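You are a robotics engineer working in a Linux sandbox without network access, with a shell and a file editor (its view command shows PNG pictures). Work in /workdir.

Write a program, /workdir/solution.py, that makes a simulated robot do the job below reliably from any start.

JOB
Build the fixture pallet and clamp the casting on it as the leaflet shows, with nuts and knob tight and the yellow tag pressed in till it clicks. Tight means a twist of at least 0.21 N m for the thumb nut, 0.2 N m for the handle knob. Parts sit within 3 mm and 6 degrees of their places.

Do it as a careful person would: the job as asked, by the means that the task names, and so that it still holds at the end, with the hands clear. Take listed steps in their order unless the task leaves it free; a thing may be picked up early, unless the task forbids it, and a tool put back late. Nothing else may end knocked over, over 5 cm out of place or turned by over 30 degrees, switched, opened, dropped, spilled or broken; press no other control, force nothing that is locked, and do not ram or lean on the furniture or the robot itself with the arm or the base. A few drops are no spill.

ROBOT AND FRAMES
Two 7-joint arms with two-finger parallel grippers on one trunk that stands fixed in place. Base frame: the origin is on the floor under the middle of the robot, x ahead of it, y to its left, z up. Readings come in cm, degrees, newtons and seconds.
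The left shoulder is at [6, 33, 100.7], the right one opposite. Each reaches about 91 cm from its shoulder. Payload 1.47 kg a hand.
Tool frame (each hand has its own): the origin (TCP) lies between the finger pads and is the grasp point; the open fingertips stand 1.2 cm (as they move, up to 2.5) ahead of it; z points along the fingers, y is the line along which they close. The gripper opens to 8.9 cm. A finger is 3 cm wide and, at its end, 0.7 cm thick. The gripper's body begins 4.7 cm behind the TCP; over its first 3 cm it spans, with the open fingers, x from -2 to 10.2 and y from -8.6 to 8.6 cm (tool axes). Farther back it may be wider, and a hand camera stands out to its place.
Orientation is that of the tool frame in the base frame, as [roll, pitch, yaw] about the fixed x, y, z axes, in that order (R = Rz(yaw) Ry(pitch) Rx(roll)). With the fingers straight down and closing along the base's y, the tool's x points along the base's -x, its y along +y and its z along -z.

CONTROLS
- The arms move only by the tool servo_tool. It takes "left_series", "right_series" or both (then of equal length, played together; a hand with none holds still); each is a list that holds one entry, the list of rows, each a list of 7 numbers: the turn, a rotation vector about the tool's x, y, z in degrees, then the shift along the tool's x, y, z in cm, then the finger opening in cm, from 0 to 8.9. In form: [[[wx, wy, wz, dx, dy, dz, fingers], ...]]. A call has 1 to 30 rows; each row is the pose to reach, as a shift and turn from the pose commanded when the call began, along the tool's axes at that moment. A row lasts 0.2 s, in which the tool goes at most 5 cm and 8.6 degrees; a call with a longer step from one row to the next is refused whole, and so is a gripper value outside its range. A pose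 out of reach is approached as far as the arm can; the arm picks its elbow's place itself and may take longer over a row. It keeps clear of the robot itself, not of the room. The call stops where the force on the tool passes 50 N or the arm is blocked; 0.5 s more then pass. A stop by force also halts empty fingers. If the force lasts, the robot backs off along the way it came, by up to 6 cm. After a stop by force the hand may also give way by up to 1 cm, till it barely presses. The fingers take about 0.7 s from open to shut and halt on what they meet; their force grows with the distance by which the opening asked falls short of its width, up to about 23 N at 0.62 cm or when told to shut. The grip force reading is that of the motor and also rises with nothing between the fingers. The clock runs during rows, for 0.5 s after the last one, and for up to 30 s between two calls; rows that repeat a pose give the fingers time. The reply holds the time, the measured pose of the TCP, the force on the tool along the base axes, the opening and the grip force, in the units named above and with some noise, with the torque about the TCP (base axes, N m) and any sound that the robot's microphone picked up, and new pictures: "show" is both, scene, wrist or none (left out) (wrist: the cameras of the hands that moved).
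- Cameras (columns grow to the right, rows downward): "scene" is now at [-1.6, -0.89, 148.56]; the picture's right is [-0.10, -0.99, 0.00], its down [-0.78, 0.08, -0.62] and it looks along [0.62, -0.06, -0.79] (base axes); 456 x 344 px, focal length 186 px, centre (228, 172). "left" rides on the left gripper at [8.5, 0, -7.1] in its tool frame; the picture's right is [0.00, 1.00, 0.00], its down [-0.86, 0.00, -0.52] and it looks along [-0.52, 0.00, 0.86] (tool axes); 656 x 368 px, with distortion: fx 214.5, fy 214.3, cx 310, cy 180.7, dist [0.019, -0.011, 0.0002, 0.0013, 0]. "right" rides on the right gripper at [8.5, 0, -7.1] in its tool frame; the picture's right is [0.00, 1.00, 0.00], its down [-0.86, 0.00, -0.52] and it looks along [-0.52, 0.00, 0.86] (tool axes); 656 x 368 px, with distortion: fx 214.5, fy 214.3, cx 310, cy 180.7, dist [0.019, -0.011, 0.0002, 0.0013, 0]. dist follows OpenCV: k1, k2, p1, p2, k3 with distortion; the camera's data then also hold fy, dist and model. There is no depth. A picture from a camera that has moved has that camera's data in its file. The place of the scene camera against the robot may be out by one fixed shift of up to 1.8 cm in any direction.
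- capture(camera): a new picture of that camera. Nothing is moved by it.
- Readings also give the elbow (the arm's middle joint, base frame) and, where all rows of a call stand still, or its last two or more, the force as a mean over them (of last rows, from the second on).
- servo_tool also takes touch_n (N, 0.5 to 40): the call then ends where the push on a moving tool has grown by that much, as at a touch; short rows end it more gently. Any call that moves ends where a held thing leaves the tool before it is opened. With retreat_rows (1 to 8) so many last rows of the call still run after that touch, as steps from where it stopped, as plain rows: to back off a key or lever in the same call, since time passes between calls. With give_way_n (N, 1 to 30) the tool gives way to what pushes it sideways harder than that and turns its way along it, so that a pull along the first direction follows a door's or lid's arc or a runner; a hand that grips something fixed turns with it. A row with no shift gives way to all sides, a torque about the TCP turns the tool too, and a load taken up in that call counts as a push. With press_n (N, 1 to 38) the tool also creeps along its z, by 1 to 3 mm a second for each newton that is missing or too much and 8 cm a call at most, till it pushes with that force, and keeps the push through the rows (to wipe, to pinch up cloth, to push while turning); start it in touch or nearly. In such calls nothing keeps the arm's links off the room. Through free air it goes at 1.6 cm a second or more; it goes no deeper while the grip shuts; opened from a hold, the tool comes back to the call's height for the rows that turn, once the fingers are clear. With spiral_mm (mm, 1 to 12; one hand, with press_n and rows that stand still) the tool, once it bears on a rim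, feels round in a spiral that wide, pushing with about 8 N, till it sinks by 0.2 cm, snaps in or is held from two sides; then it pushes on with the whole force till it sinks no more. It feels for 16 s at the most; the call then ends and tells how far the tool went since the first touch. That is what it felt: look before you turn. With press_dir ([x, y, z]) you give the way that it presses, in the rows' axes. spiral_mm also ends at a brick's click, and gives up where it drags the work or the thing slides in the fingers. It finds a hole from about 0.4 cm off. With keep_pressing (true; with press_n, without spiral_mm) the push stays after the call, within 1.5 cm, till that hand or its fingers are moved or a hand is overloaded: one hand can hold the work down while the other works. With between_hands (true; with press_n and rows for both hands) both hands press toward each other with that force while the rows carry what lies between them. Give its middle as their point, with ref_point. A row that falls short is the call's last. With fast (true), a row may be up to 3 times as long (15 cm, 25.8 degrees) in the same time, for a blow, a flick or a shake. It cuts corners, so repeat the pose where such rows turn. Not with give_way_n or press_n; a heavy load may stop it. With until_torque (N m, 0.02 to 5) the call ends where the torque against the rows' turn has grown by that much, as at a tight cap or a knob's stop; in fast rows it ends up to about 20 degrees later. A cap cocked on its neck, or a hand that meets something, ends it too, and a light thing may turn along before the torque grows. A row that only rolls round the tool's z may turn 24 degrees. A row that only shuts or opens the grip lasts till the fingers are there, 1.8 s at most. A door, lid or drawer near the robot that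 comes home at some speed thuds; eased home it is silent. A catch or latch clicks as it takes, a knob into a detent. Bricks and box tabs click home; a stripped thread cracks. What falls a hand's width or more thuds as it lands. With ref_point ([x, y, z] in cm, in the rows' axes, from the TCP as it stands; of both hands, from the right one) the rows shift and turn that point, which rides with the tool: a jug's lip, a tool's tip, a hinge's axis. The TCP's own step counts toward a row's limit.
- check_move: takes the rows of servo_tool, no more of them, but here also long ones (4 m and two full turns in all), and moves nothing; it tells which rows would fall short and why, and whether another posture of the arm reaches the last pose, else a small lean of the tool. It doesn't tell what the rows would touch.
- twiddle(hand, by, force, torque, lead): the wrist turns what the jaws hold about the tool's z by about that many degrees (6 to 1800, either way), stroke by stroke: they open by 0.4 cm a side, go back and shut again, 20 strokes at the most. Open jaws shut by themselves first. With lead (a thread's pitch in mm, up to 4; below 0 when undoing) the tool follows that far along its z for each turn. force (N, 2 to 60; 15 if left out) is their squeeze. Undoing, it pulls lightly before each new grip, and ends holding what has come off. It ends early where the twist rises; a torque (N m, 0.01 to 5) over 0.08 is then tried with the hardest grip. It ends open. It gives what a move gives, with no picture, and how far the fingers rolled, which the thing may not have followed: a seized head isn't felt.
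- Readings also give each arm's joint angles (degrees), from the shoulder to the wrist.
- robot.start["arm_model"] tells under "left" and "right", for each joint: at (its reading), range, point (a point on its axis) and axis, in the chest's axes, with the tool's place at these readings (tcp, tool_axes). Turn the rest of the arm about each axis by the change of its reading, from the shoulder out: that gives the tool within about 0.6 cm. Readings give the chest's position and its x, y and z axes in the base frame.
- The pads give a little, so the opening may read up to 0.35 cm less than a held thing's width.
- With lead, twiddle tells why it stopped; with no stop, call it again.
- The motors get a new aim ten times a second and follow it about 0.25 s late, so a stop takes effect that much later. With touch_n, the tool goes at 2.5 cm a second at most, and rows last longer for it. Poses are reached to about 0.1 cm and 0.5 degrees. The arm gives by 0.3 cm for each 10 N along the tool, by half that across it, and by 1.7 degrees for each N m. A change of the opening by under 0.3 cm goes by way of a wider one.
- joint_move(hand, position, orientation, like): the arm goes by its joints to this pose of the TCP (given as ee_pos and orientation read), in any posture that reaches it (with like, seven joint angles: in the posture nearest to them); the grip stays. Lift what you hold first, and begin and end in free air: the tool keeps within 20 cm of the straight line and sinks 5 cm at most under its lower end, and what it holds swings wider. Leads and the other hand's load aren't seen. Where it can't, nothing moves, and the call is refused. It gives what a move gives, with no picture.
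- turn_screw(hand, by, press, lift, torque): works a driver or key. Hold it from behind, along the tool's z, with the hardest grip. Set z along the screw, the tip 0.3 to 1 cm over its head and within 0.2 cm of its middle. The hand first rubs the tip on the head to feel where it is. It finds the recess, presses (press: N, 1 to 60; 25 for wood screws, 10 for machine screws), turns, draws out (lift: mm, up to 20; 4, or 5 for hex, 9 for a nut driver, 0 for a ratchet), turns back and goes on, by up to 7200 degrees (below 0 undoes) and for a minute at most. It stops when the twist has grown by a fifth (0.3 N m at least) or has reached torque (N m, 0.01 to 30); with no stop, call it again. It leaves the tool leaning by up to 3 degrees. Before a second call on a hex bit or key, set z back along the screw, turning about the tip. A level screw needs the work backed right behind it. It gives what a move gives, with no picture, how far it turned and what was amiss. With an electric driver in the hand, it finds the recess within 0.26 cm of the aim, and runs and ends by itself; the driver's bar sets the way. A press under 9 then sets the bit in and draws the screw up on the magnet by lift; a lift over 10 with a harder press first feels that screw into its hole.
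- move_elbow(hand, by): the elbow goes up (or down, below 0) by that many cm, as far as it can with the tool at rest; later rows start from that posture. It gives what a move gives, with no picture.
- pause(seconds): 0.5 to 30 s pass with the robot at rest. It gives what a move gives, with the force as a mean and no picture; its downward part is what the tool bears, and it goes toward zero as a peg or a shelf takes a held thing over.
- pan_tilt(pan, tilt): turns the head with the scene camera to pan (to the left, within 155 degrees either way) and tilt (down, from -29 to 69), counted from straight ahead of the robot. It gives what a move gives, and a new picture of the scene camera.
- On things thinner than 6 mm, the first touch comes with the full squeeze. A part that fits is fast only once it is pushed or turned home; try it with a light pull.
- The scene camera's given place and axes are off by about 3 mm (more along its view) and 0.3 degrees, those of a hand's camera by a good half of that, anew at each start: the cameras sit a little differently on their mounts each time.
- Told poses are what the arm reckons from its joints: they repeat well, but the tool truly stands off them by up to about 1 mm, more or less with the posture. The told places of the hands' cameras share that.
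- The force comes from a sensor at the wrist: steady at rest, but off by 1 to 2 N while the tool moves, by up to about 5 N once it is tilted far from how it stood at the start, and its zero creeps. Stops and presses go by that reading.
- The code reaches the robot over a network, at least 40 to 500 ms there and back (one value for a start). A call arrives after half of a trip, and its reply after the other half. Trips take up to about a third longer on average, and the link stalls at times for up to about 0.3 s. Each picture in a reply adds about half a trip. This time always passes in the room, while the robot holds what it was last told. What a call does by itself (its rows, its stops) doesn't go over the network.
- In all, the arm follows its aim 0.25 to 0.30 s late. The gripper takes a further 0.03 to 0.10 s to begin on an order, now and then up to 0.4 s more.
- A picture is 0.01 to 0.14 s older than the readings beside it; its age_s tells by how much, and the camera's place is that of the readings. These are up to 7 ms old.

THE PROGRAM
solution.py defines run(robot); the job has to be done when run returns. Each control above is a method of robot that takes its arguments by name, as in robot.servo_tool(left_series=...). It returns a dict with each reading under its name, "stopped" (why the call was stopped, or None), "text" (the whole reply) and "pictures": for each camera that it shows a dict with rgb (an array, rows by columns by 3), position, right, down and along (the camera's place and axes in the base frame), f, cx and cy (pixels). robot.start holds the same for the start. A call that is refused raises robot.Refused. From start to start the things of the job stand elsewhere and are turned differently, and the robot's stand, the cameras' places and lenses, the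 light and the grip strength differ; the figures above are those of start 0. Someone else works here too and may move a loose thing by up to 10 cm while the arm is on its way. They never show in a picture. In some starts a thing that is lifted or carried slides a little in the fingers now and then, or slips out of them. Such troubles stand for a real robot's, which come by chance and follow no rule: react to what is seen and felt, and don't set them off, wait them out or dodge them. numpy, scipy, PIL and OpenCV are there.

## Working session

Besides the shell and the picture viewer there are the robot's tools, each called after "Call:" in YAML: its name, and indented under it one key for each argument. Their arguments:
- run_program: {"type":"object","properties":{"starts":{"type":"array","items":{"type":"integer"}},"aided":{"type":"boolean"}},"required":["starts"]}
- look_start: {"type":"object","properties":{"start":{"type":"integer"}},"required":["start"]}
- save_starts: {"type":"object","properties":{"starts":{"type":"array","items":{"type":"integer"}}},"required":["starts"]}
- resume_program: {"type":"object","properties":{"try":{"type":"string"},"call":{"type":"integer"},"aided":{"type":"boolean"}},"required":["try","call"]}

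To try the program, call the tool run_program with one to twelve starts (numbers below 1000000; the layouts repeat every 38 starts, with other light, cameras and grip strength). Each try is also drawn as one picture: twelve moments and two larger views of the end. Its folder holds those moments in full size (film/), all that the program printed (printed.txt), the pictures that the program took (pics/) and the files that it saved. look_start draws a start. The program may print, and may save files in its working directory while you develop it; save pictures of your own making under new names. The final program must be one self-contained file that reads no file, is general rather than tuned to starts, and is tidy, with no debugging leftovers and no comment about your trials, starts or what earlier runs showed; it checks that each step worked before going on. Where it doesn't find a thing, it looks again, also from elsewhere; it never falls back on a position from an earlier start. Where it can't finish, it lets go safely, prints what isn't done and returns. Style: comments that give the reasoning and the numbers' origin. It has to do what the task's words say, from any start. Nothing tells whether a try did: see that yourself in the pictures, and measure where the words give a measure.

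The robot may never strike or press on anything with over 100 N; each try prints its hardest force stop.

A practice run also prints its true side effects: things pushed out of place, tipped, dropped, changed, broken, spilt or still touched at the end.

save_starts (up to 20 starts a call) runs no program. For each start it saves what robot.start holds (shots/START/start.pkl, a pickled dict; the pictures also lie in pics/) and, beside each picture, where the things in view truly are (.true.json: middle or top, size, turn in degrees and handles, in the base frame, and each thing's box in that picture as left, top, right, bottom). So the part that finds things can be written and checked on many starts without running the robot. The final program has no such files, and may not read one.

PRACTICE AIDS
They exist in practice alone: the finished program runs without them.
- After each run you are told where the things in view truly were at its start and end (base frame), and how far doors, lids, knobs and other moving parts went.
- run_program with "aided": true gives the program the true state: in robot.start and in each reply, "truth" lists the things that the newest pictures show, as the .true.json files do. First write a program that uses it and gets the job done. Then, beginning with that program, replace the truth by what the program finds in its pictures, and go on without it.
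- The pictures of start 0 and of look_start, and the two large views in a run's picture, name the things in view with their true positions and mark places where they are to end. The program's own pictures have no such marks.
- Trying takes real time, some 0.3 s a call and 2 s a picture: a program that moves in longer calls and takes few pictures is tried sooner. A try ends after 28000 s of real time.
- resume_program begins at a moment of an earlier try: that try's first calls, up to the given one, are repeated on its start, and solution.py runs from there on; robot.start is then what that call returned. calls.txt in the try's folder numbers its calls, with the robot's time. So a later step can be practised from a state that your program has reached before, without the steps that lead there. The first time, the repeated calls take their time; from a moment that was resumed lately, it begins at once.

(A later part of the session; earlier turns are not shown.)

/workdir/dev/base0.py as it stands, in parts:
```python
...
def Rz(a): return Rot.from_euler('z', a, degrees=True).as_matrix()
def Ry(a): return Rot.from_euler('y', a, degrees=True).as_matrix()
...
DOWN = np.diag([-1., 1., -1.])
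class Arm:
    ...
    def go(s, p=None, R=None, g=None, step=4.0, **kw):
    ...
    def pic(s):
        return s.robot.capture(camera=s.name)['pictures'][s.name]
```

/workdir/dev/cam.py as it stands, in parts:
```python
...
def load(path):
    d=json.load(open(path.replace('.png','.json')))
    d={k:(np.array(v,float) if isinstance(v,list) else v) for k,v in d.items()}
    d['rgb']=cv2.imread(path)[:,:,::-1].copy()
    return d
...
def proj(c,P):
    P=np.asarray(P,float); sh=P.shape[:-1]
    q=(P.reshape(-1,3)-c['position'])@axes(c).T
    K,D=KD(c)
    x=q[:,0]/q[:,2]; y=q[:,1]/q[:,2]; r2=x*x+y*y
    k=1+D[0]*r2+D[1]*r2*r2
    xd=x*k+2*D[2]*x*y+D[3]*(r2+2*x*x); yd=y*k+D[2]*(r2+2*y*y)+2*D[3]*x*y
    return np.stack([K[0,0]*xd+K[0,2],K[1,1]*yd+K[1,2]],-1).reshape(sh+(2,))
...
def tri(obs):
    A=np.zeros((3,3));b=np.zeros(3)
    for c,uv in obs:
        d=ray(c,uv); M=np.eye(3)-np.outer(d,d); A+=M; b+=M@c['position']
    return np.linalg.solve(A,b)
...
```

View /workdir/pics/leaf0.png

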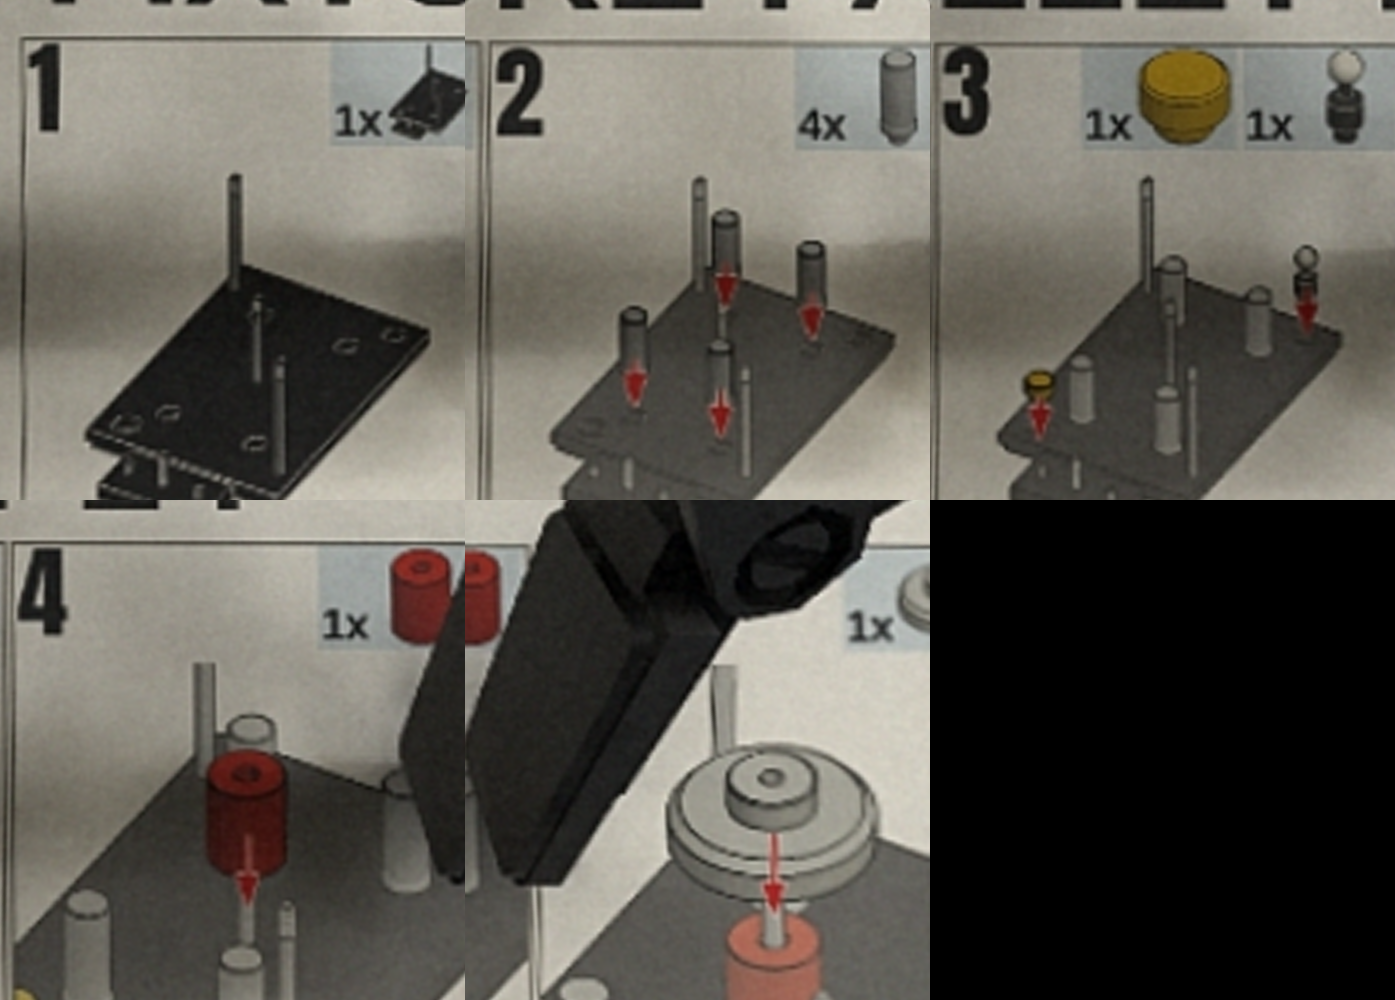

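View /workdir/pics/leaf1.png

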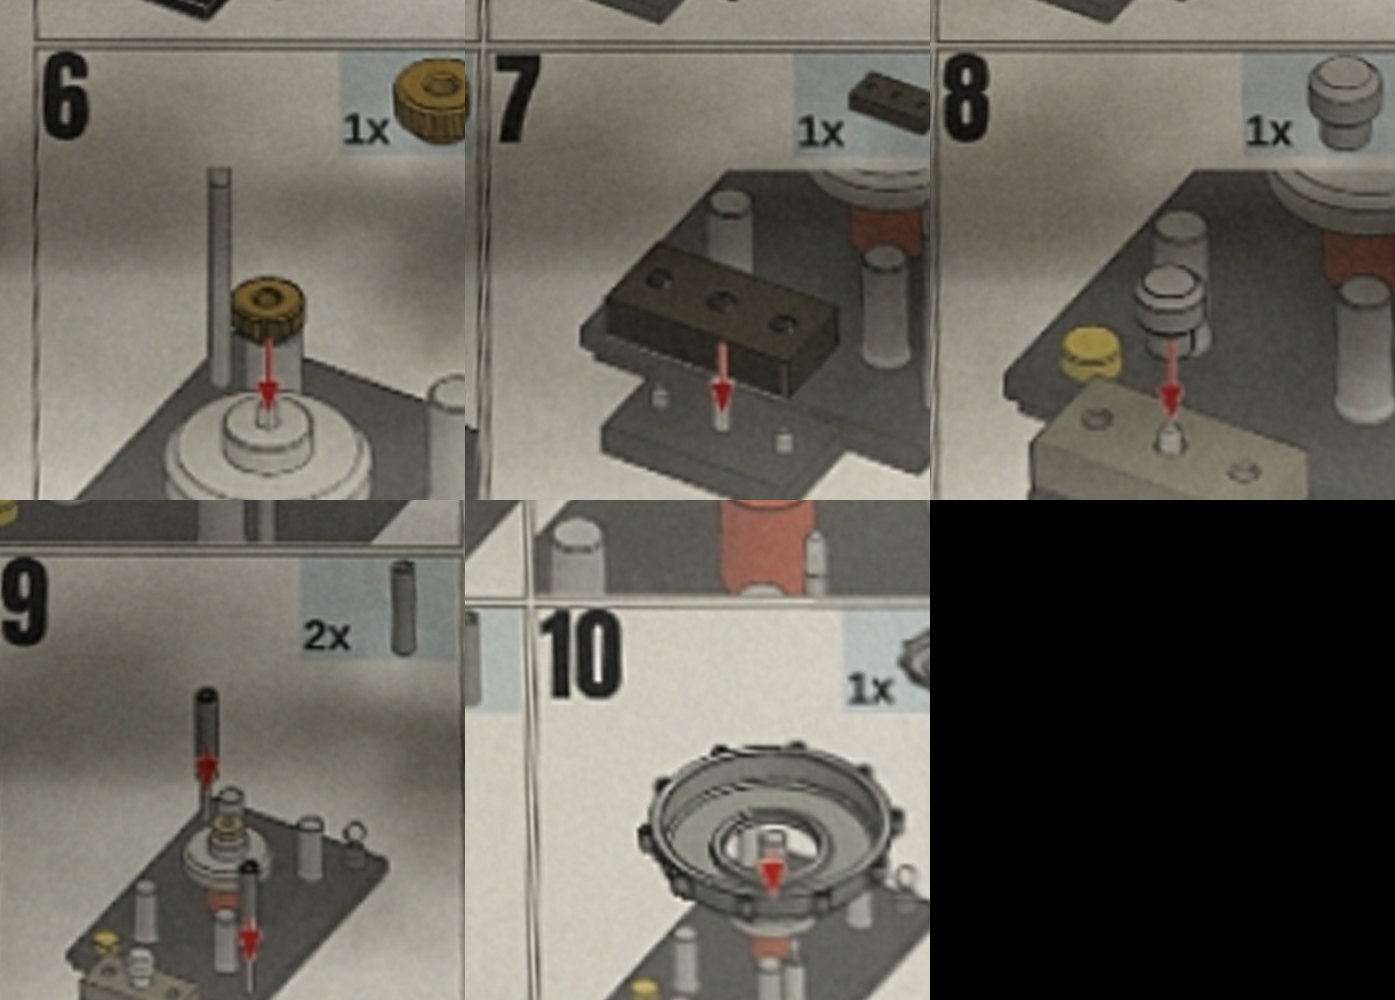

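View /workdir/pics/leaf2.png

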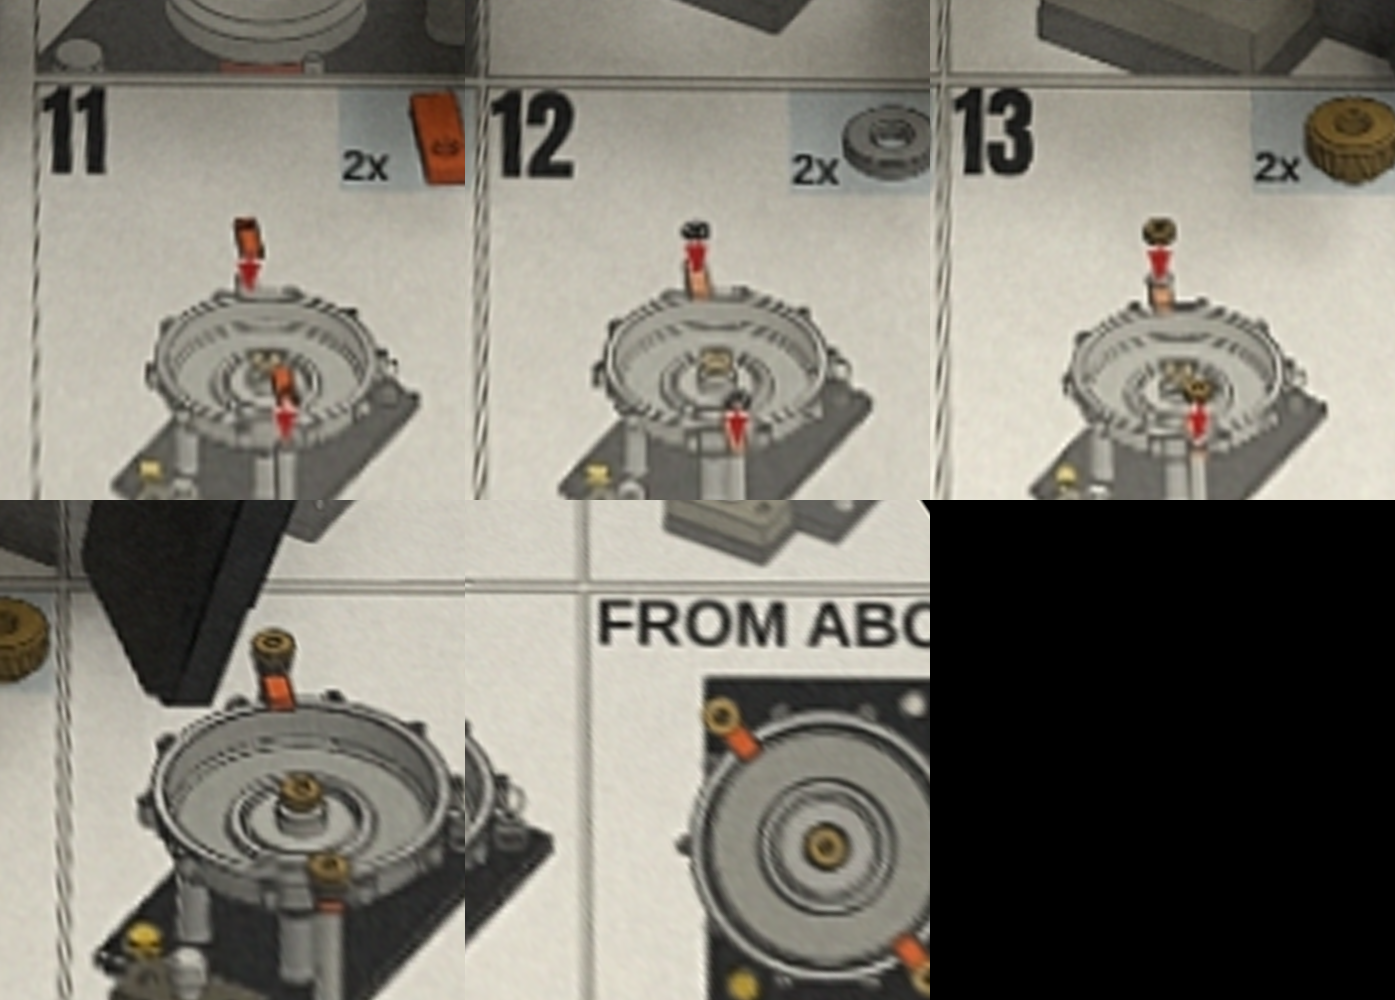

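```bash
cd /workdir; python3 -c "import torch" ; python3 -c "import sklearn"; python3 -c "import numba"; python3 -c "import matplotlib"; pip list 2>/dev/null; which gcc g++ cc; cat dev/base0.py > solution.py; cat >> solution.py <<'EOF'

def view(A, target, yaw, tilt, dist, g=None):
    """camera looks at target from dist, along heading yaw, tilt degrees off the vertical"""
    R = Rz(yaw) @ Ry(31.2 - tilt) @ DOWN
    along = R @ np.array([-0.518, 0, 0.855])
    cam = np.array(target) - dist * along
    p = cam - R @ np.array([8.5, 0, -7.1])
    A.go(p, R)
    r = A.robot.capture(camera=A.name)
    print(A.name, np.round(p, 1), yaw, tilt, r['text'][:200].replace('\n', ' '), [t['name'] for t in r.get('truth', {}).get('things', [])] if isinstance(r.get('truth'), dict) else r.get('truth'))

def run(robot):
    L = Arm(robot, 'left'); Rr = Arm(robot, 'right')
    L.go([40, 45, 105])
    Rr.go([45, -15, 105])
    for t, yaw, tilt, d in [([50, 6, 77], 0, 10, 26), ([50, 6, 77], 45, 20, 28), ([50, 6, 77], 90, 20, 28), ([50, 6, 77], 130, 20, 28), ([50, 6, 77], 90, 45, 33), ([50, 6, 77], 0, 45, 35), ([50, 6, 77], -30, 25, 28), ([36, 6, 77], 0, 15, 24)]:
        view(Rr, t, yaw, tilt, d)
    Rr.go([45, -15, 105], DOWN)
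    Rr.go([40, -45, 105])
    Rr.go([65, -5, 103])
    for pitch, p in [(-15, [72, -5, 95]), (-15, [73, -7, 88.5]), (-10, [73, -7, 85])]:
        Rr.go(p, Ry(pitch) @ DOWN); Rr.pic()
    Rr.go([65, -5, 103])
    Rr.go([40, -45, 105], DOWN)
    for t, yaw, tilt, d in [([50, 41, 76], 0, 5, 22), ([50, 41, 76], -45, 40, 26), ([50, 41, 76], -90, 60, 28), ([31, 30, 75], 0, 5, 16), ([31, 24, 75], -60, 55, 18), ([32, 37, 75], -60, 55, 18), ([31, 53, 75], 0, 5, 14), ([31, 53, 75], 0, 55, 16)]:
        L.go(L.p + [0, 0, 5])
        view(L, t, yaw, tilt, d)
    L.go(L.p + [0, 0, 10])
EOF
```

```text
Traceback (most recent call last):
  File "<string>", line 1, in <module>
    import torch
ModuleNotFoundError: No module named 'torch'
Traceback (most recent call last):
  File "<string>", line 1, in <module>
    import sklearn
ModuleNotFoundError: No module named 'sklearn'
Traceback (most recent call last):
  File "<string>", line 1, in <module>
    import numba
ModuleNotFoundError: No module named 'numba'
Traceback (most recent call last):
  File "<string>", line 1, in <module>
    import matplotlib
ModuleNotFoundError: No module named 'matplotlib'
which: no gcc in (/usr/local/sbin:/usr/local/bin:/usr/sbin:/usr/bin:/sbin:/bin)
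which: no g++ in (/usr/local/sbin:/usr/local/bin:/usr/sbin:/usr/bin:/sbin:/bin)
which: no cc in (/usr/local/sbin:/usr/local/bin:/usr/sbin:/usr/bin:/sbin:/bin)
```

Call:
run_program:
  starts: [14]
  aided: true

```text
start 14: the program ran to its end; ended at 66 s after 54 calls; force stops 0; side effects: none; picture: runs/006_start14/film.png
truly, at the start (base frame, cm): rest post middle [30.4, -6.8, 77.3], turned 82.0 degrees; rest post middle [35.3, -45.8, 77.3], turned 13.0 degrees; rest post middle [44.8, -44.2, 77.3], turned 44.0 degrees; rest post middle [43.5, -5.7, 77.3], turned -2.0 degrees; centre pillar middle [58.0, -42.9, 76.3], turned 131.0 degrees; locating spigot middle [30.8, 24.3, 75.5], turned -87.0 degrees; datum ball middle [65.5, -17.0, 76.7], turned 135.0 degrees; handle block middle [32.7, 37.2, 75.1], turned 103.0 degrees; casting middle [50.4, 41.5, 75.7], turned 76.0 degrees; clamp sleeve middle [56.0, -27.0, 80.1], turned -90.0 degrees; clamp finger middle [25.0, -0.6, 74.5], turned -87.0 degrees; clamp washer middle [32.5, -27.0, 76.6], turned -90.0 degrees; clamp sleeve middle [56.0, -34.0, 80.1], turned -90.0 degrees; clamp finger middle [38.5, -39.8, 74.5], turned 1.0 degrees; clamp washer middle [32.5, -34.0, 76.6], turned -90.0 degrees; thumb nut middle [39.9, -43.6, 74.8], turned 171.0 degrees
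truly, at the end (base frame, cm): rest post middle [30.4, -6.8, 77.3], turned 82.0 degrees; rest post middle [35.3, -45.8, 77.3], turned 13.0 degrees; rest post middle [44.8, -44.2, 77.3], turned 44.0 degrees; rest post middle [43.5, -5.7, 77.3], turned -2.0 degrees; centre pillar middle [58.0, -42.9, 76.3], turned 131.0 degrees; locating spigot middle [30.8, 24.3, 75.5], turned -87.0 degrees; datum ball middle [65.5, -17.0, 76.7], turned 135.0 degrees; handle block middle [32.7, 37.2, 75.1], turned 103.0 degrees; casting middle [50.4, 41.5, 75.7], turned 76.0 degrees; clamp sleeve middle [56.0, -27.0, 80.1], turned -90.0 degrees; clamp finger middle [25.0, -0.6, 74.5], turned -87.0 degrees; clamp washer middle [32.5, -27.0, 76.6], turned -90.0 degrees; clamp sleeve middle [56.0, -34.0, 80.1], turned -90.0 degrees; clamp finger middle [38.5, -39.8, 74.5], turned 1.0 degrees; clamp washer middle [32.5, -34.0, 76.6], turned -90.0 degrees; thumb nut middle [39.9, -43.6, 74.8], turned 171.0 degrees
[28.5386434  53.         81.10598622] time_s: 64.3
left_ee_pos: [29.27, 53.02, 81.46]
left_orientation: [179.8, 16.8, -179.5]
left_force: [0.0, 0.3, -0.1]
left_torque: [-0.04, 0.01, -0.01]
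left_finger_gap: 8.87
left_grip_force: 0.1
left_joint angles: [20.6, -95.8, -84.7, 163.6, -88.1, 80.3, -175.4]
left_elbow: [-19.5, 48.19, 98.19]
left
left [28.5 53.  81.1] 0 55 taken [{'name': 'rest post', 'centre': [30.4, -6.8, 77.3], 'size': [2.3, 2.3, 6.6], 'yaw': 82.0, 'tilt': 0, 'foot_top_z': [74.0, 80.6]}, {'name': 'rest post', 'centre': [35.3, -45.8, 77.3], 'size': [2.3, 2.3, 6.6], 'yaw': 13.0, 'tilt': 0, 'foot_top_z': [74.0, 80.6]}, {'name': 'rest post', 'centre': [44.8, -44.2, 77.3], 'size': [2.3, 2.3, 6.6], 'yaw': 44.0, 'tilt': 0, 'foot_top_z': [74.0, 80.6]}, {'name': 'rest post', 'centre': [43.5, -5.7, 77.3], 'size': [2.3, 2.3, 6.6], 'yaw': -2.0, 'tilt': 0, 'foot_top_z': [74.0, 80.6]}, {'name': 'centre pillar', 'centre': [58.0, -42.9, 76.3], 'size': [3.6, 3.6, 4.6], 'yaw': 131.0, 'tilt': 0, 'foot_top_z': [74.0, 78.6]}, {'name': 'locating spigot', 'centre': [30.8, 24.3, 75.5], 'size': [7.9, 7.9, 2.9], 'yaw': -87.0, 'tilt': 0, 'foot_top_z': [74.0, 76.9]}, {'name': 'datum ball', 'centre': [65.5, -17.0, 76.7], 'size': [1.8, 1.8, 5.4], 'yaw': 135.0, 'tilt': 0, 'foot_top_z': [74.0, 79.3]}, {'name': 'handle block', 'centre': [32.7, 37.2, 75.1], 'size': [9.4, 4.8, 2.2], 'yaw': 103.0, 'tilt': 0, 'foot_top_z': [74.0, 76.2]}, {'name': 'casting', 'centre': [50.4, 41.5, 75.7], 'size': [21.8, 20.7, 3.4], 'yaw': 76.0, 'tilt': 0, 'foot_top_z': [74.0, 77.4]}, {'name': 'clamp sleeve', 'centre': [56.0, -27.0, 80.1], 'size': [1.8, 1.8, 8.9], 'yaw': -90.0, 'tilt': 0, 'foot_top_z': [75.6, 84.5]}, {'name': 'clamp finger', 'centre': [25.0, -0.6, 74.5], 'size': [4.8, 1.8, 1.0], 'yaw': -87.0, 'tilt': 0, 'foot_top_z': [74.0, 75.0]}, {'name': 'clamp sleeve', 'centre': [56.0, -34.0, 80.1], 'size': [1.8, 1.8, 8.9], 'yaw': -90.0, 'tilt': 0, 'foot_top_z': [75.6, 84.5]}, {'name': 'clamp finger',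 'centre': [38.5, -39.8, 74.5], 'size': [4.8, 1.8, 1.0], 'yaw': 1.0, 'tilt': 0, 'foot_top_z': [74.0, 75.0]}, {'name': 'thumb nut', 'centre': [39.9, -43.6, 74.8], 'size': [2.8, 2.8, 1.6], 'yaw': 171.0, 'tilt': 0, 'foot_top_z': [74.0, 75.6]}, {'name': 'thumb nut', 'centre': [65.7, -22.2, 74.8], 'size': [2.8, 2.8, 1.6], 'yaw': -139.0, 'tilt': 0, 'foot_top_z': [74.0, 75.6]}, {'name': 'handle knob', 'centre': [30.1, 51.6, 75.5], 'size': [2.7, 2.7, 3.1], 'yaw': 157.0, 'tilt': 0, 'foot_top_z': [74.0, 77.1]}]
```

```bash
cd /workdir; python3 -c "
import cv2,scipy,numpy; print(cv2.__version__,scipy.__version__,numpy.__version__)"; grep -o "{'name': '[a-z ]*', 'centre': [^}]*}" runs/006_start14/printed.txt | sort -u; grep -A8 stopped runs/006_start14/printed.txt | cut -c1-150 | grep stopped;  python3 -c "
import cv2,glob,numpy as np
f=sorted(glob.glob('runs/006_start14/pics/*right.png'))[1:]
print(f)
ims=[cv2.resize(cv2.imread(x)[::-1,::-1][:,60:640],None,fx=1.6,fy=1.6,interpolation=cv2.INTER_CUBIC) for x in f]
cv2.imwrite('pics/a.png',np.vstack([np.hstack(ims[:2]),np.hstack(ims[4:6]),np.hstack(ims[9:11])]))
f=sorted(glob.glob('runs/006_start14/pics/*left.png'))[1:]
print(f)
ims=[cv2.resize(cv2.imread(x)[::-1,::-1][40:320,190:510],None,fx=1.6,fy=1.6,interpolation=cv2.INTER_CUBIC) for x in f]
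cv2.imwrite('pics/b.png',np.vstack([np.hstack(ims[:4]),np.hstack(ims[4:8])]))
"
```

```text
4.12.0 1.16.1 2.3.5
{'name': 'casting', 'centre': [50.4, 41.5, 75.7], 'size': [21.8, 20.7, 3.4], 'yaw': 76.0, 'tilt': 0, 'foot_top_z': [74.0, 77.4]}
{'name': 'centre pillar', 'centre': [58.0, -42.9, 76.3], 'size': [3.6, 3.6, 4.6], 'yaw': 131.0, 'tilt': 0, 'foot_top_z': [74.0, 78.6]}
{'name': 'clamp finger', 'centre': [25.0, -0.6, 74.5], 'size': [4.8, 1.8, 1.0], 'yaw': -87.0, 'tilt': 0, 'foot_top_z': [74.0, 75.0]}
{'name': 'clamp finger', 'centre': [38.5, -39.8, 74.5], 'size': [4.8, 1.8, 1.0], 'yaw': 1.0, 'tilt': 0, 'foot_top_z': [74.0, 75.0]}
{'name': 'clamp sleeve', 'centre': [56.0, -27.0, 80.1], 'size': [1.8, 1.8, 8.9], 'yaw': -90.0, 'tilt': 0, 'foot_top_z': [75.6, 84.5]}
{'name': 'clamp sleeve', 'centre': [56.0, -34.0, 80.1], 'size': [1.8, 1.8, 8.9], 'yaw': -90.0, 'tilt': 0, 'foot_top_z': [75.6, 84.5]}
{'name': 'clamp washer', 'centre': [32.5, -27.0, 76.6], 'size': [2.3, 2.3, 0.5], 'yaw': -90.0, 'tilt': 0, 'foot_top_z': [76.4, 76.9]}
{'name': 'clamp washer', 'centre': [32.5, -34.0, 76.6], 'size': [2.3, 2.3, 0.5], 'yaw': -90.0, 'tilt': 0, 'foot_top_z': [76.4, 76.9]}
{'name': 'datum ball', 'centre': [65.5, -17.0, 76.7], 'size': [1.8, 1.8, 5.4], 'yaw': 135.0, 'tilt': 0, 'foot_top_z': [74.0, 79.3]}
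{'name': 'handle block', 'centre': [32.7, 37.2, 75.1], 'size': [9.4, 4.8, 2.2], 'yaw': 103.0, 'tilt': 0, 'foot_top_z': [74.0, 76.2]}
{'name': 'handle knob', 'centre': [30.1, 51.6, 75.5], 'size': [2.7, 2.7, 3.1], 'yaw': 157.0, 'tilt': 0, 'foot_top_z': [74.0, 77.1]}
{'name': 'locating spigot', 'centre': [30.8, 24.3, 75.5], 'size': [7.9, 7.9, 2.9], 'yaw': -87.0, 'tilt': 0, 'foot_top_z': [74.0, 76.9]}
{'name': 'rest post', 'centre': [30.4, -6.8, 77.3], 'size': [2.3, 2.3, 6.6], 'yaw': 82.0, 'tilt': 0, 'foot_top_z': [74.0, 80.6]}
{'name': 'rest post', 'centre': [35.3, -45.8, 77.3], 'size': [2.3, 2.3, 6.6], 'yaw': 13.0, 'tilt': 0, 'foot_top_z': [74.0, 80.6]}
{'name': 'rest post', 'centre': [43.5, -5.7, 77.3], 'size': [2.3, 2.3, 6.6], 'yaw': -2.0, 'tilt': 0, 'foot_top_z': [74.0, 80.6]}
{'name': 'rest post', 'centre': [44.8, -44.2, 77.3], 'size': [2.3, 2.3, 6.6], 'yaw': 44.0, 'tilt': 0, 'foot_top_z': [74.0, 80.6]}
{'name': 'thumb nut', 'centre': [39.9, -43.6, 74.8], 'size': [2.8, 2.8, 1.6], 'yaw': 171.0, 'tilt': 0, 'foot_top_z': [74.0, 75.6]}
{'name': 'thumb nut', 'centre': [56.5, -6.0, 74.8], 'size': [2.8, 2.8, 1.6], 'yaw': 73.0, 'tilt': 0, 'foot_top_z': [74.0, 75.6]}
{'name': 'thumb nut', 'centre': [65.7, -22.2, 74.8], 'size': [2.8, 2.8, 1.6], 'yaw': -139.0, 'tilt': 0, 'foot_top_z': [74.0, 75.6]}
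stopped None [49.41  3.66 94.66] [50.          3.38125172 94.68546786] time_s: 11.4
stopped None [49.32  3.59 94.66] [51.68329895  3.99392243 94.68546786] time_s: 13.2
stopped None [49.3   3.43 94.65] [50.         -7.38256196 95.45554379] time_s: 14.2
stopped None [46.77 44.84 90.83] [44.89172322 46.10827678 90.19186178] time_s: 44.5
stopped None [46.79 45.07 95.56] [50.         54.37407718 87.86455543] time_s: 47.4
stopped None [29.9  27.94 82.95] [28.95034136 27.5501129  82.25249432] time_s: 55.2
stopped None [29.93 29.29 87.38] [29.95034136 40.5501129  82.25249432] time_s: 57.3
stopped None [29.27 53.02 81.46] [28.5386434  53.         81.10598622] time_s: 64.3
['runs/006_start14/pics/005_right.png', 'runs/006_start14/pics/007_right.png', 'runs/006_start14/pics/009_right.png', 'runs/006_start14/pics/012_right.png', 'runs/006_start14/pics/014_right.png', 'runs/006_start14/pics/017_right.png', 'runs/006_start14/pics/019_right.png', 'runs/006_start14/pics/021_right.png', 'runs/006_start14/pics/028_right.png', 'runs/006_start14/pics/030_right.png', 'runs/006_start14/pics/032_right.png']
['runs/006_start14/pics/039_left.png', 'runs/006_start14/pics/042_left.png', 'runs/006_start14/pics/046_left.png', 'runs/006_start14/pics/049_left.png', 'runs/006_start14/pics/053_left.png', 'runs/006_start14/pics/056_left.png', 'runs/006_start14/pics/060_left.png', 'runs/006_start14/pics/064_left.png']
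```

View /workdir/pics/a.png

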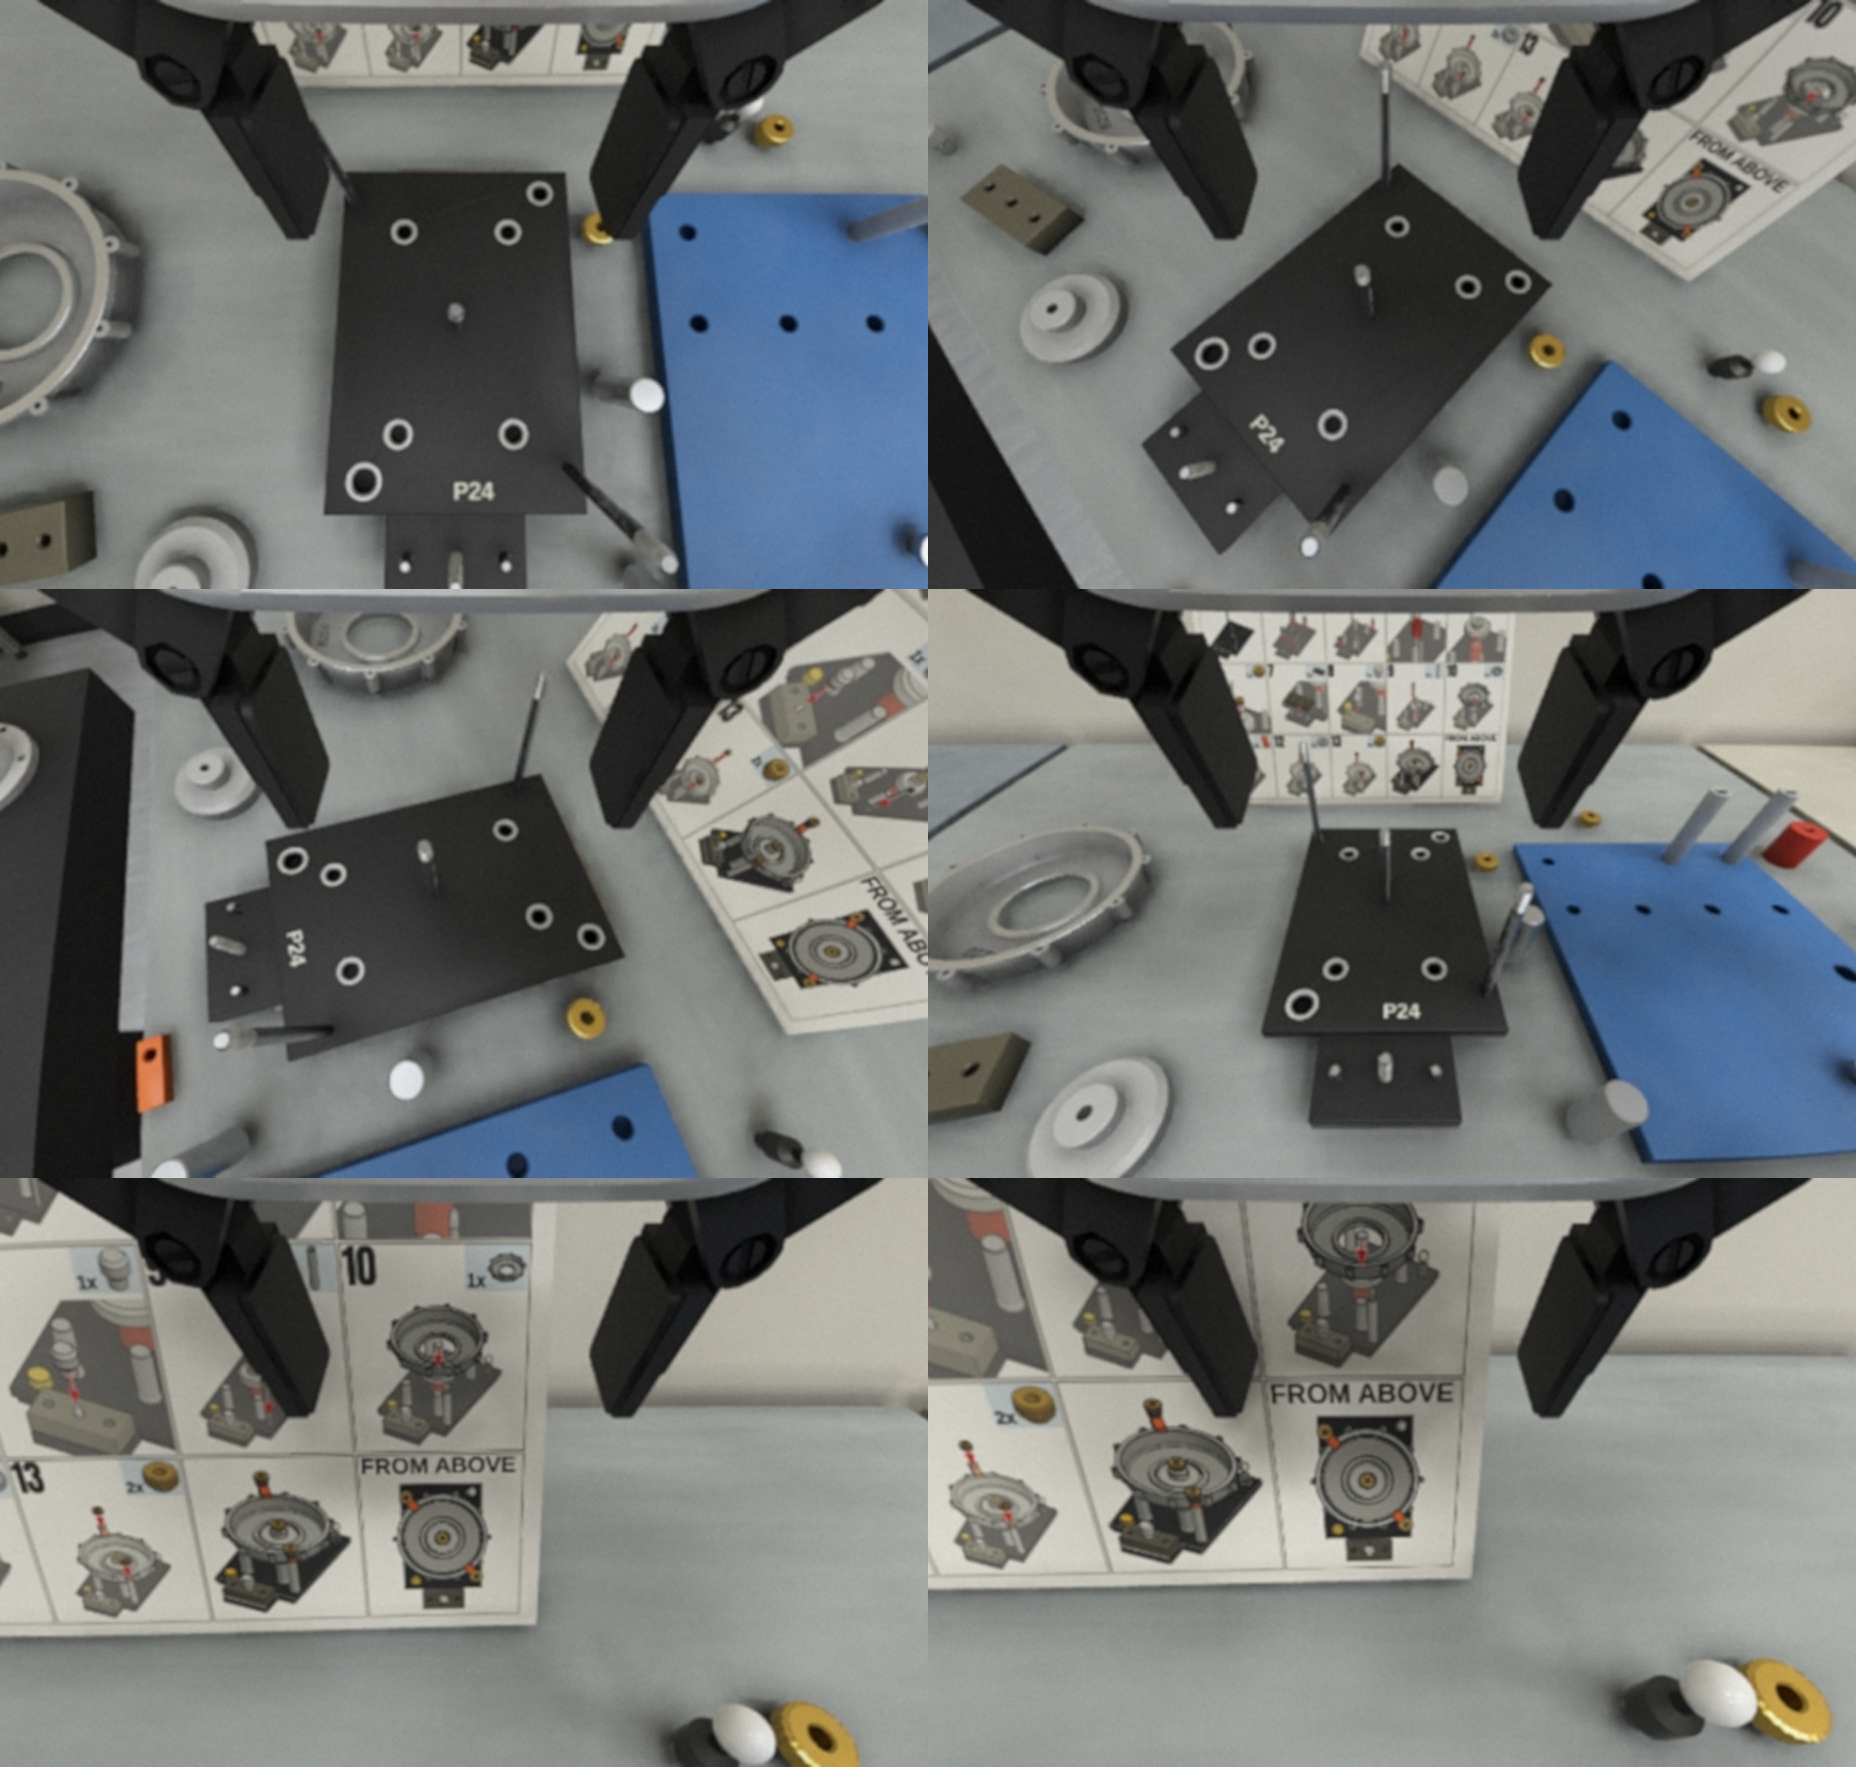

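View /workdir/pics/b.png

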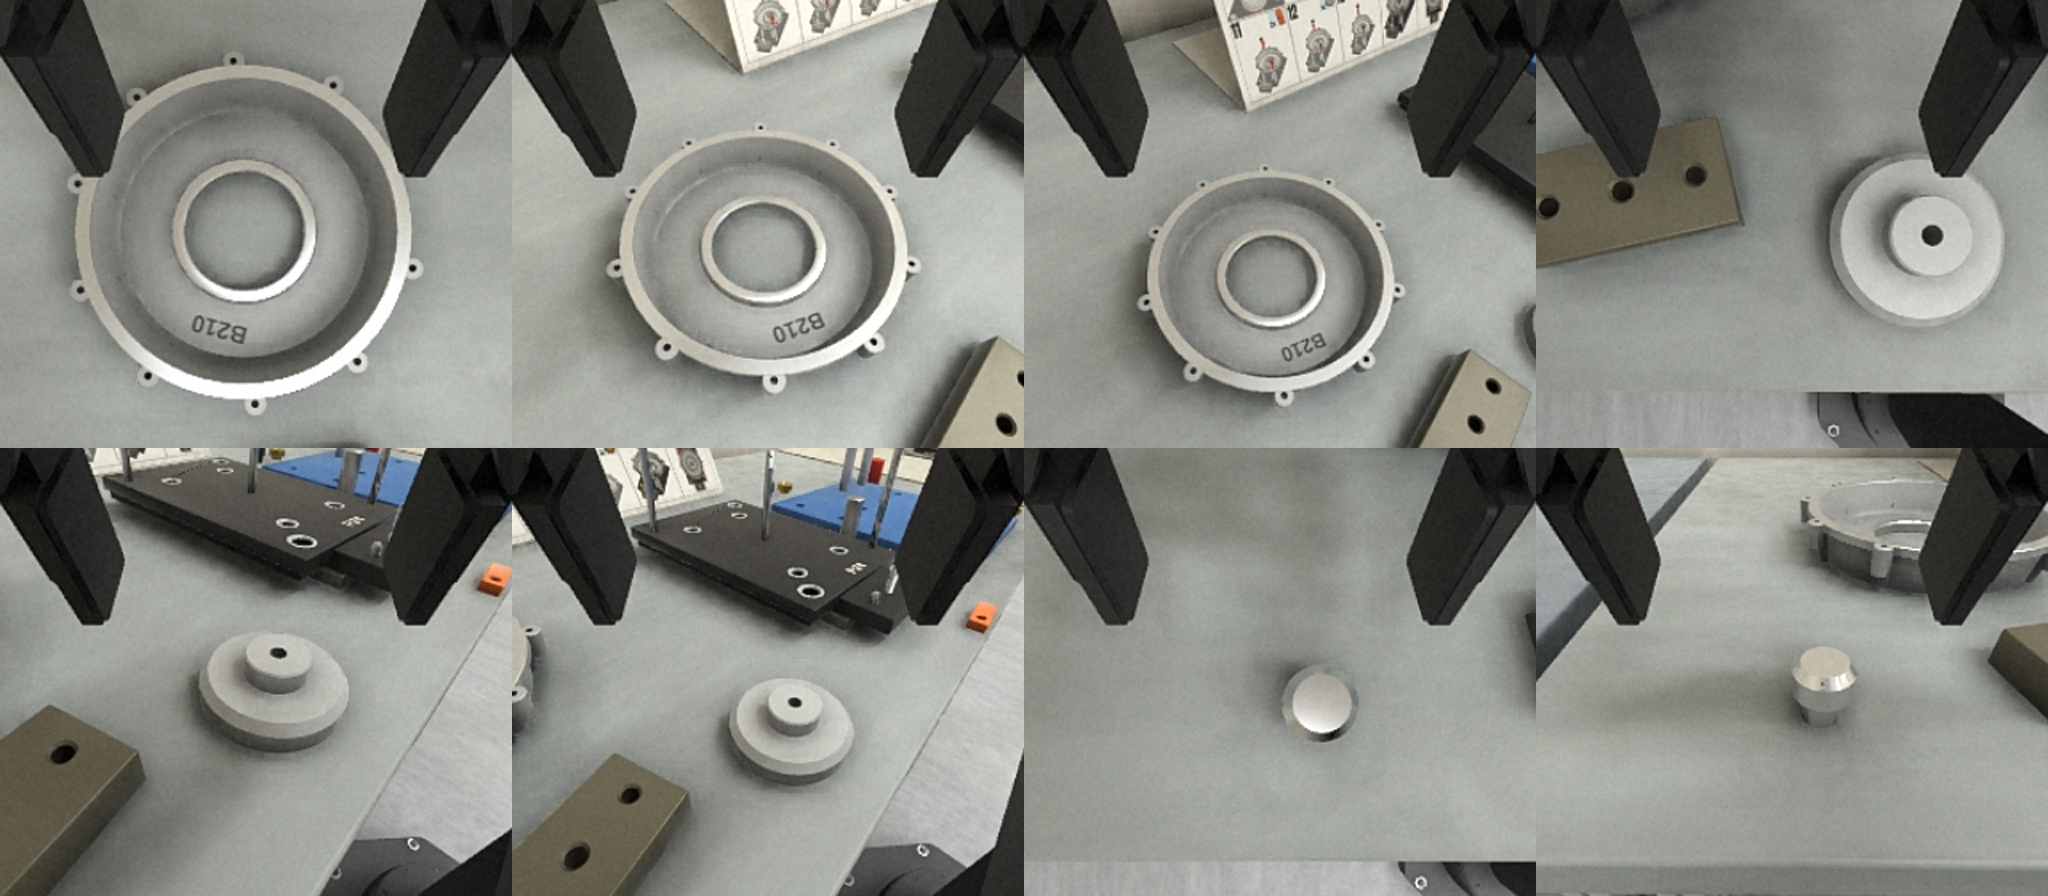

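```bash
cd /workdir; grep -A22 "stopped None \[49.32" runs/006_start14/printed.txt | cut -c1-400 | head -12; cat > dev/m1.py <<'EOF'
import sys,glob; sys.path.insert(0,'dev')
from cam import *
from scipy.optimize import least_squares
from scipy.spatial.transform import Rotation as Rot
np.set_printoptions(precision=2,suppress=True)
C={n:load(f'runs/006_start14/pics/{n}_right.png') for n in ['005','007','009','012','014','017','019','021']}
def f(x,y,ox,oy): return (655-60-((x-ox+.5)/1.6-.5),367-((y-oy+.5)/1.6-.5))
O={'005':(0,0),'007':(928,0),'014':(0,589),'017':(928,589)}
pts={'FL':[(404,232),(1397,227),(505,830),(1349,854)],'FR':[(508,232),(1468,287),(539,916),(1421,854)],'NL':[(398,434),(1262,346),(334,875),(1336,969)],'NR':[(513,434),(1333,425),(350,971),(1435,969)],'tag':[(364,482),(1212,354),(293,861),(1302,1004)],'dat':[(540,193),(1518,282),(591,937),(1440,837)],
'cNL':[(324,514),(1171,349),(265,842),(1262,1032)],'cNR':[(587,514),None,(289,1061),(1508,1032)],'cFL':[(345,172),(1400,164),(541,774),(1314,829)],'cFR':[(565,173),(1552,285),(625,957),(1457,829)],
'sC':[(456,310),(1362,271),(424,845),(1385,832)],'sFL':[None,(1385,66),(542,676),(1303,743)],'sNR':[(669,564),(1310,547),(221,1041),(1527,887)],'sH':[None,(1185,473),(215,942),(1385,1059)],'dL':[(405,567),(1175,432),(231,907),(1335,1069)],'dR':[(506,566),(1232,508),(236,990),(1436,1069)],
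'tNL':[None,(1141,444),(205,903),(1309,1121)],'tNR':[None,(1220,554),(209,1022),(1462,1121)]}
for k,v in pts.items():
    obs=[(C[n],f(*p,*O[n])) for n,p in zip(O,v) if p]
    P=tri(obs); print(k,P,np.array([np.linalg.norm(proj(c,P)-uv) for c,uv in obs]))
EOF
python3 dev/m1.py
```

```text
stopped None [49.32  3.59 94.66] [51.68329895  3.99392243 94.68546786] time_s: 13.2
left_ee_pos: [40.07, 44.88, 105.06]
left_orientation: [180.0, 0.0, -179.9]
left_force: [-0.1, 0.0, 0.1]
left_torque: [-0.01, -0.01, 0.0]
left_finger_gap: 8.87
left_grip_force: 0.0
left_joint angles: [40.6, -36.3, -44.9, 124.4, -24.9, 83.7, -175.2]
left_elbow: [-2.5, 45.09, 126.49]
right
right [51.7  4.  94.7] 130 20 taken [{'name': 'rest post', 'centre': [30.4, -6.8, 77.3], 'size': [2.3, 2.3, 6.6], 'yaw': 82.0, 'tilt': 0, 'foot_top_z': [74.0, 80.6]}, {'name': 'rest post', 'centre': [35.3, -45.8, 77.3], 'size': [2.3, 2.3, 6.6], 'yaw': 13.0, 'tilt': 0, 'foot_top_z': [74.0, 80.6]}, {'name': 'rest post', 'centre': [44.8, -44.2, 77.3], 'size': [2.3, 2.3, 6.6], 'yaw': 44.0, 'tilt': 0, 
stopped None [49.3   3.43 94.65] [50.         -7.38256196 95.45554379] time_s: 14.2
FL [55.42 10.07 76.95] [1.   0.17 0.99 0.3 ]
FR [55.46  1.96 76.94] [1.01 0.24 1.36 0.45]
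NL [40.49 10.03 77.02] [1.42 0.17 1.22 0.16]
NR [40.47  1.95 77.04] [1.2  0.56 1.08 0.25]
tag [37.43 12.23 77.09] [1.72 0.4  1.24 0.23]
dat [58.78 -0.67 76.84] [0.91 0.28 0.94 0.18]
cNL [35.4  14.77 77.  ] [1.65 0.54 0.68 0.19]
cNR [35.39 -2.8  76.97] [2.01 1.75 0.45]
cFL [60.68 14.9  76.66] [1.77 0.75 1.03 0.74]
cFR [60.6  -2.85 76.74] [0.94 0.27 1.61 0.72]
sC [48.01  6.06 85.34] [1.04 0.36 1.82 0.76]
sFL [57.49 13.57 88.45] [0.57 1.23 0.37]
sNR [38.34 -1.61 88.6 ] [2.03 1.03 1.36 0.43]
sH [32.65  6.02 79.65] [0.97 0.75 0.22]
dL [32.69  9.19 77.82] [2.03 0.37 1.54 0.25]
dR [32.69  2.76 77.79] [1.75 0.59 1.63 0.01]
tNL [30.15 10.65 76.65] [0.72 0.66 0.07]
tNR [30.14  1.34 76.59] [0.48 0.62 0.14]
```

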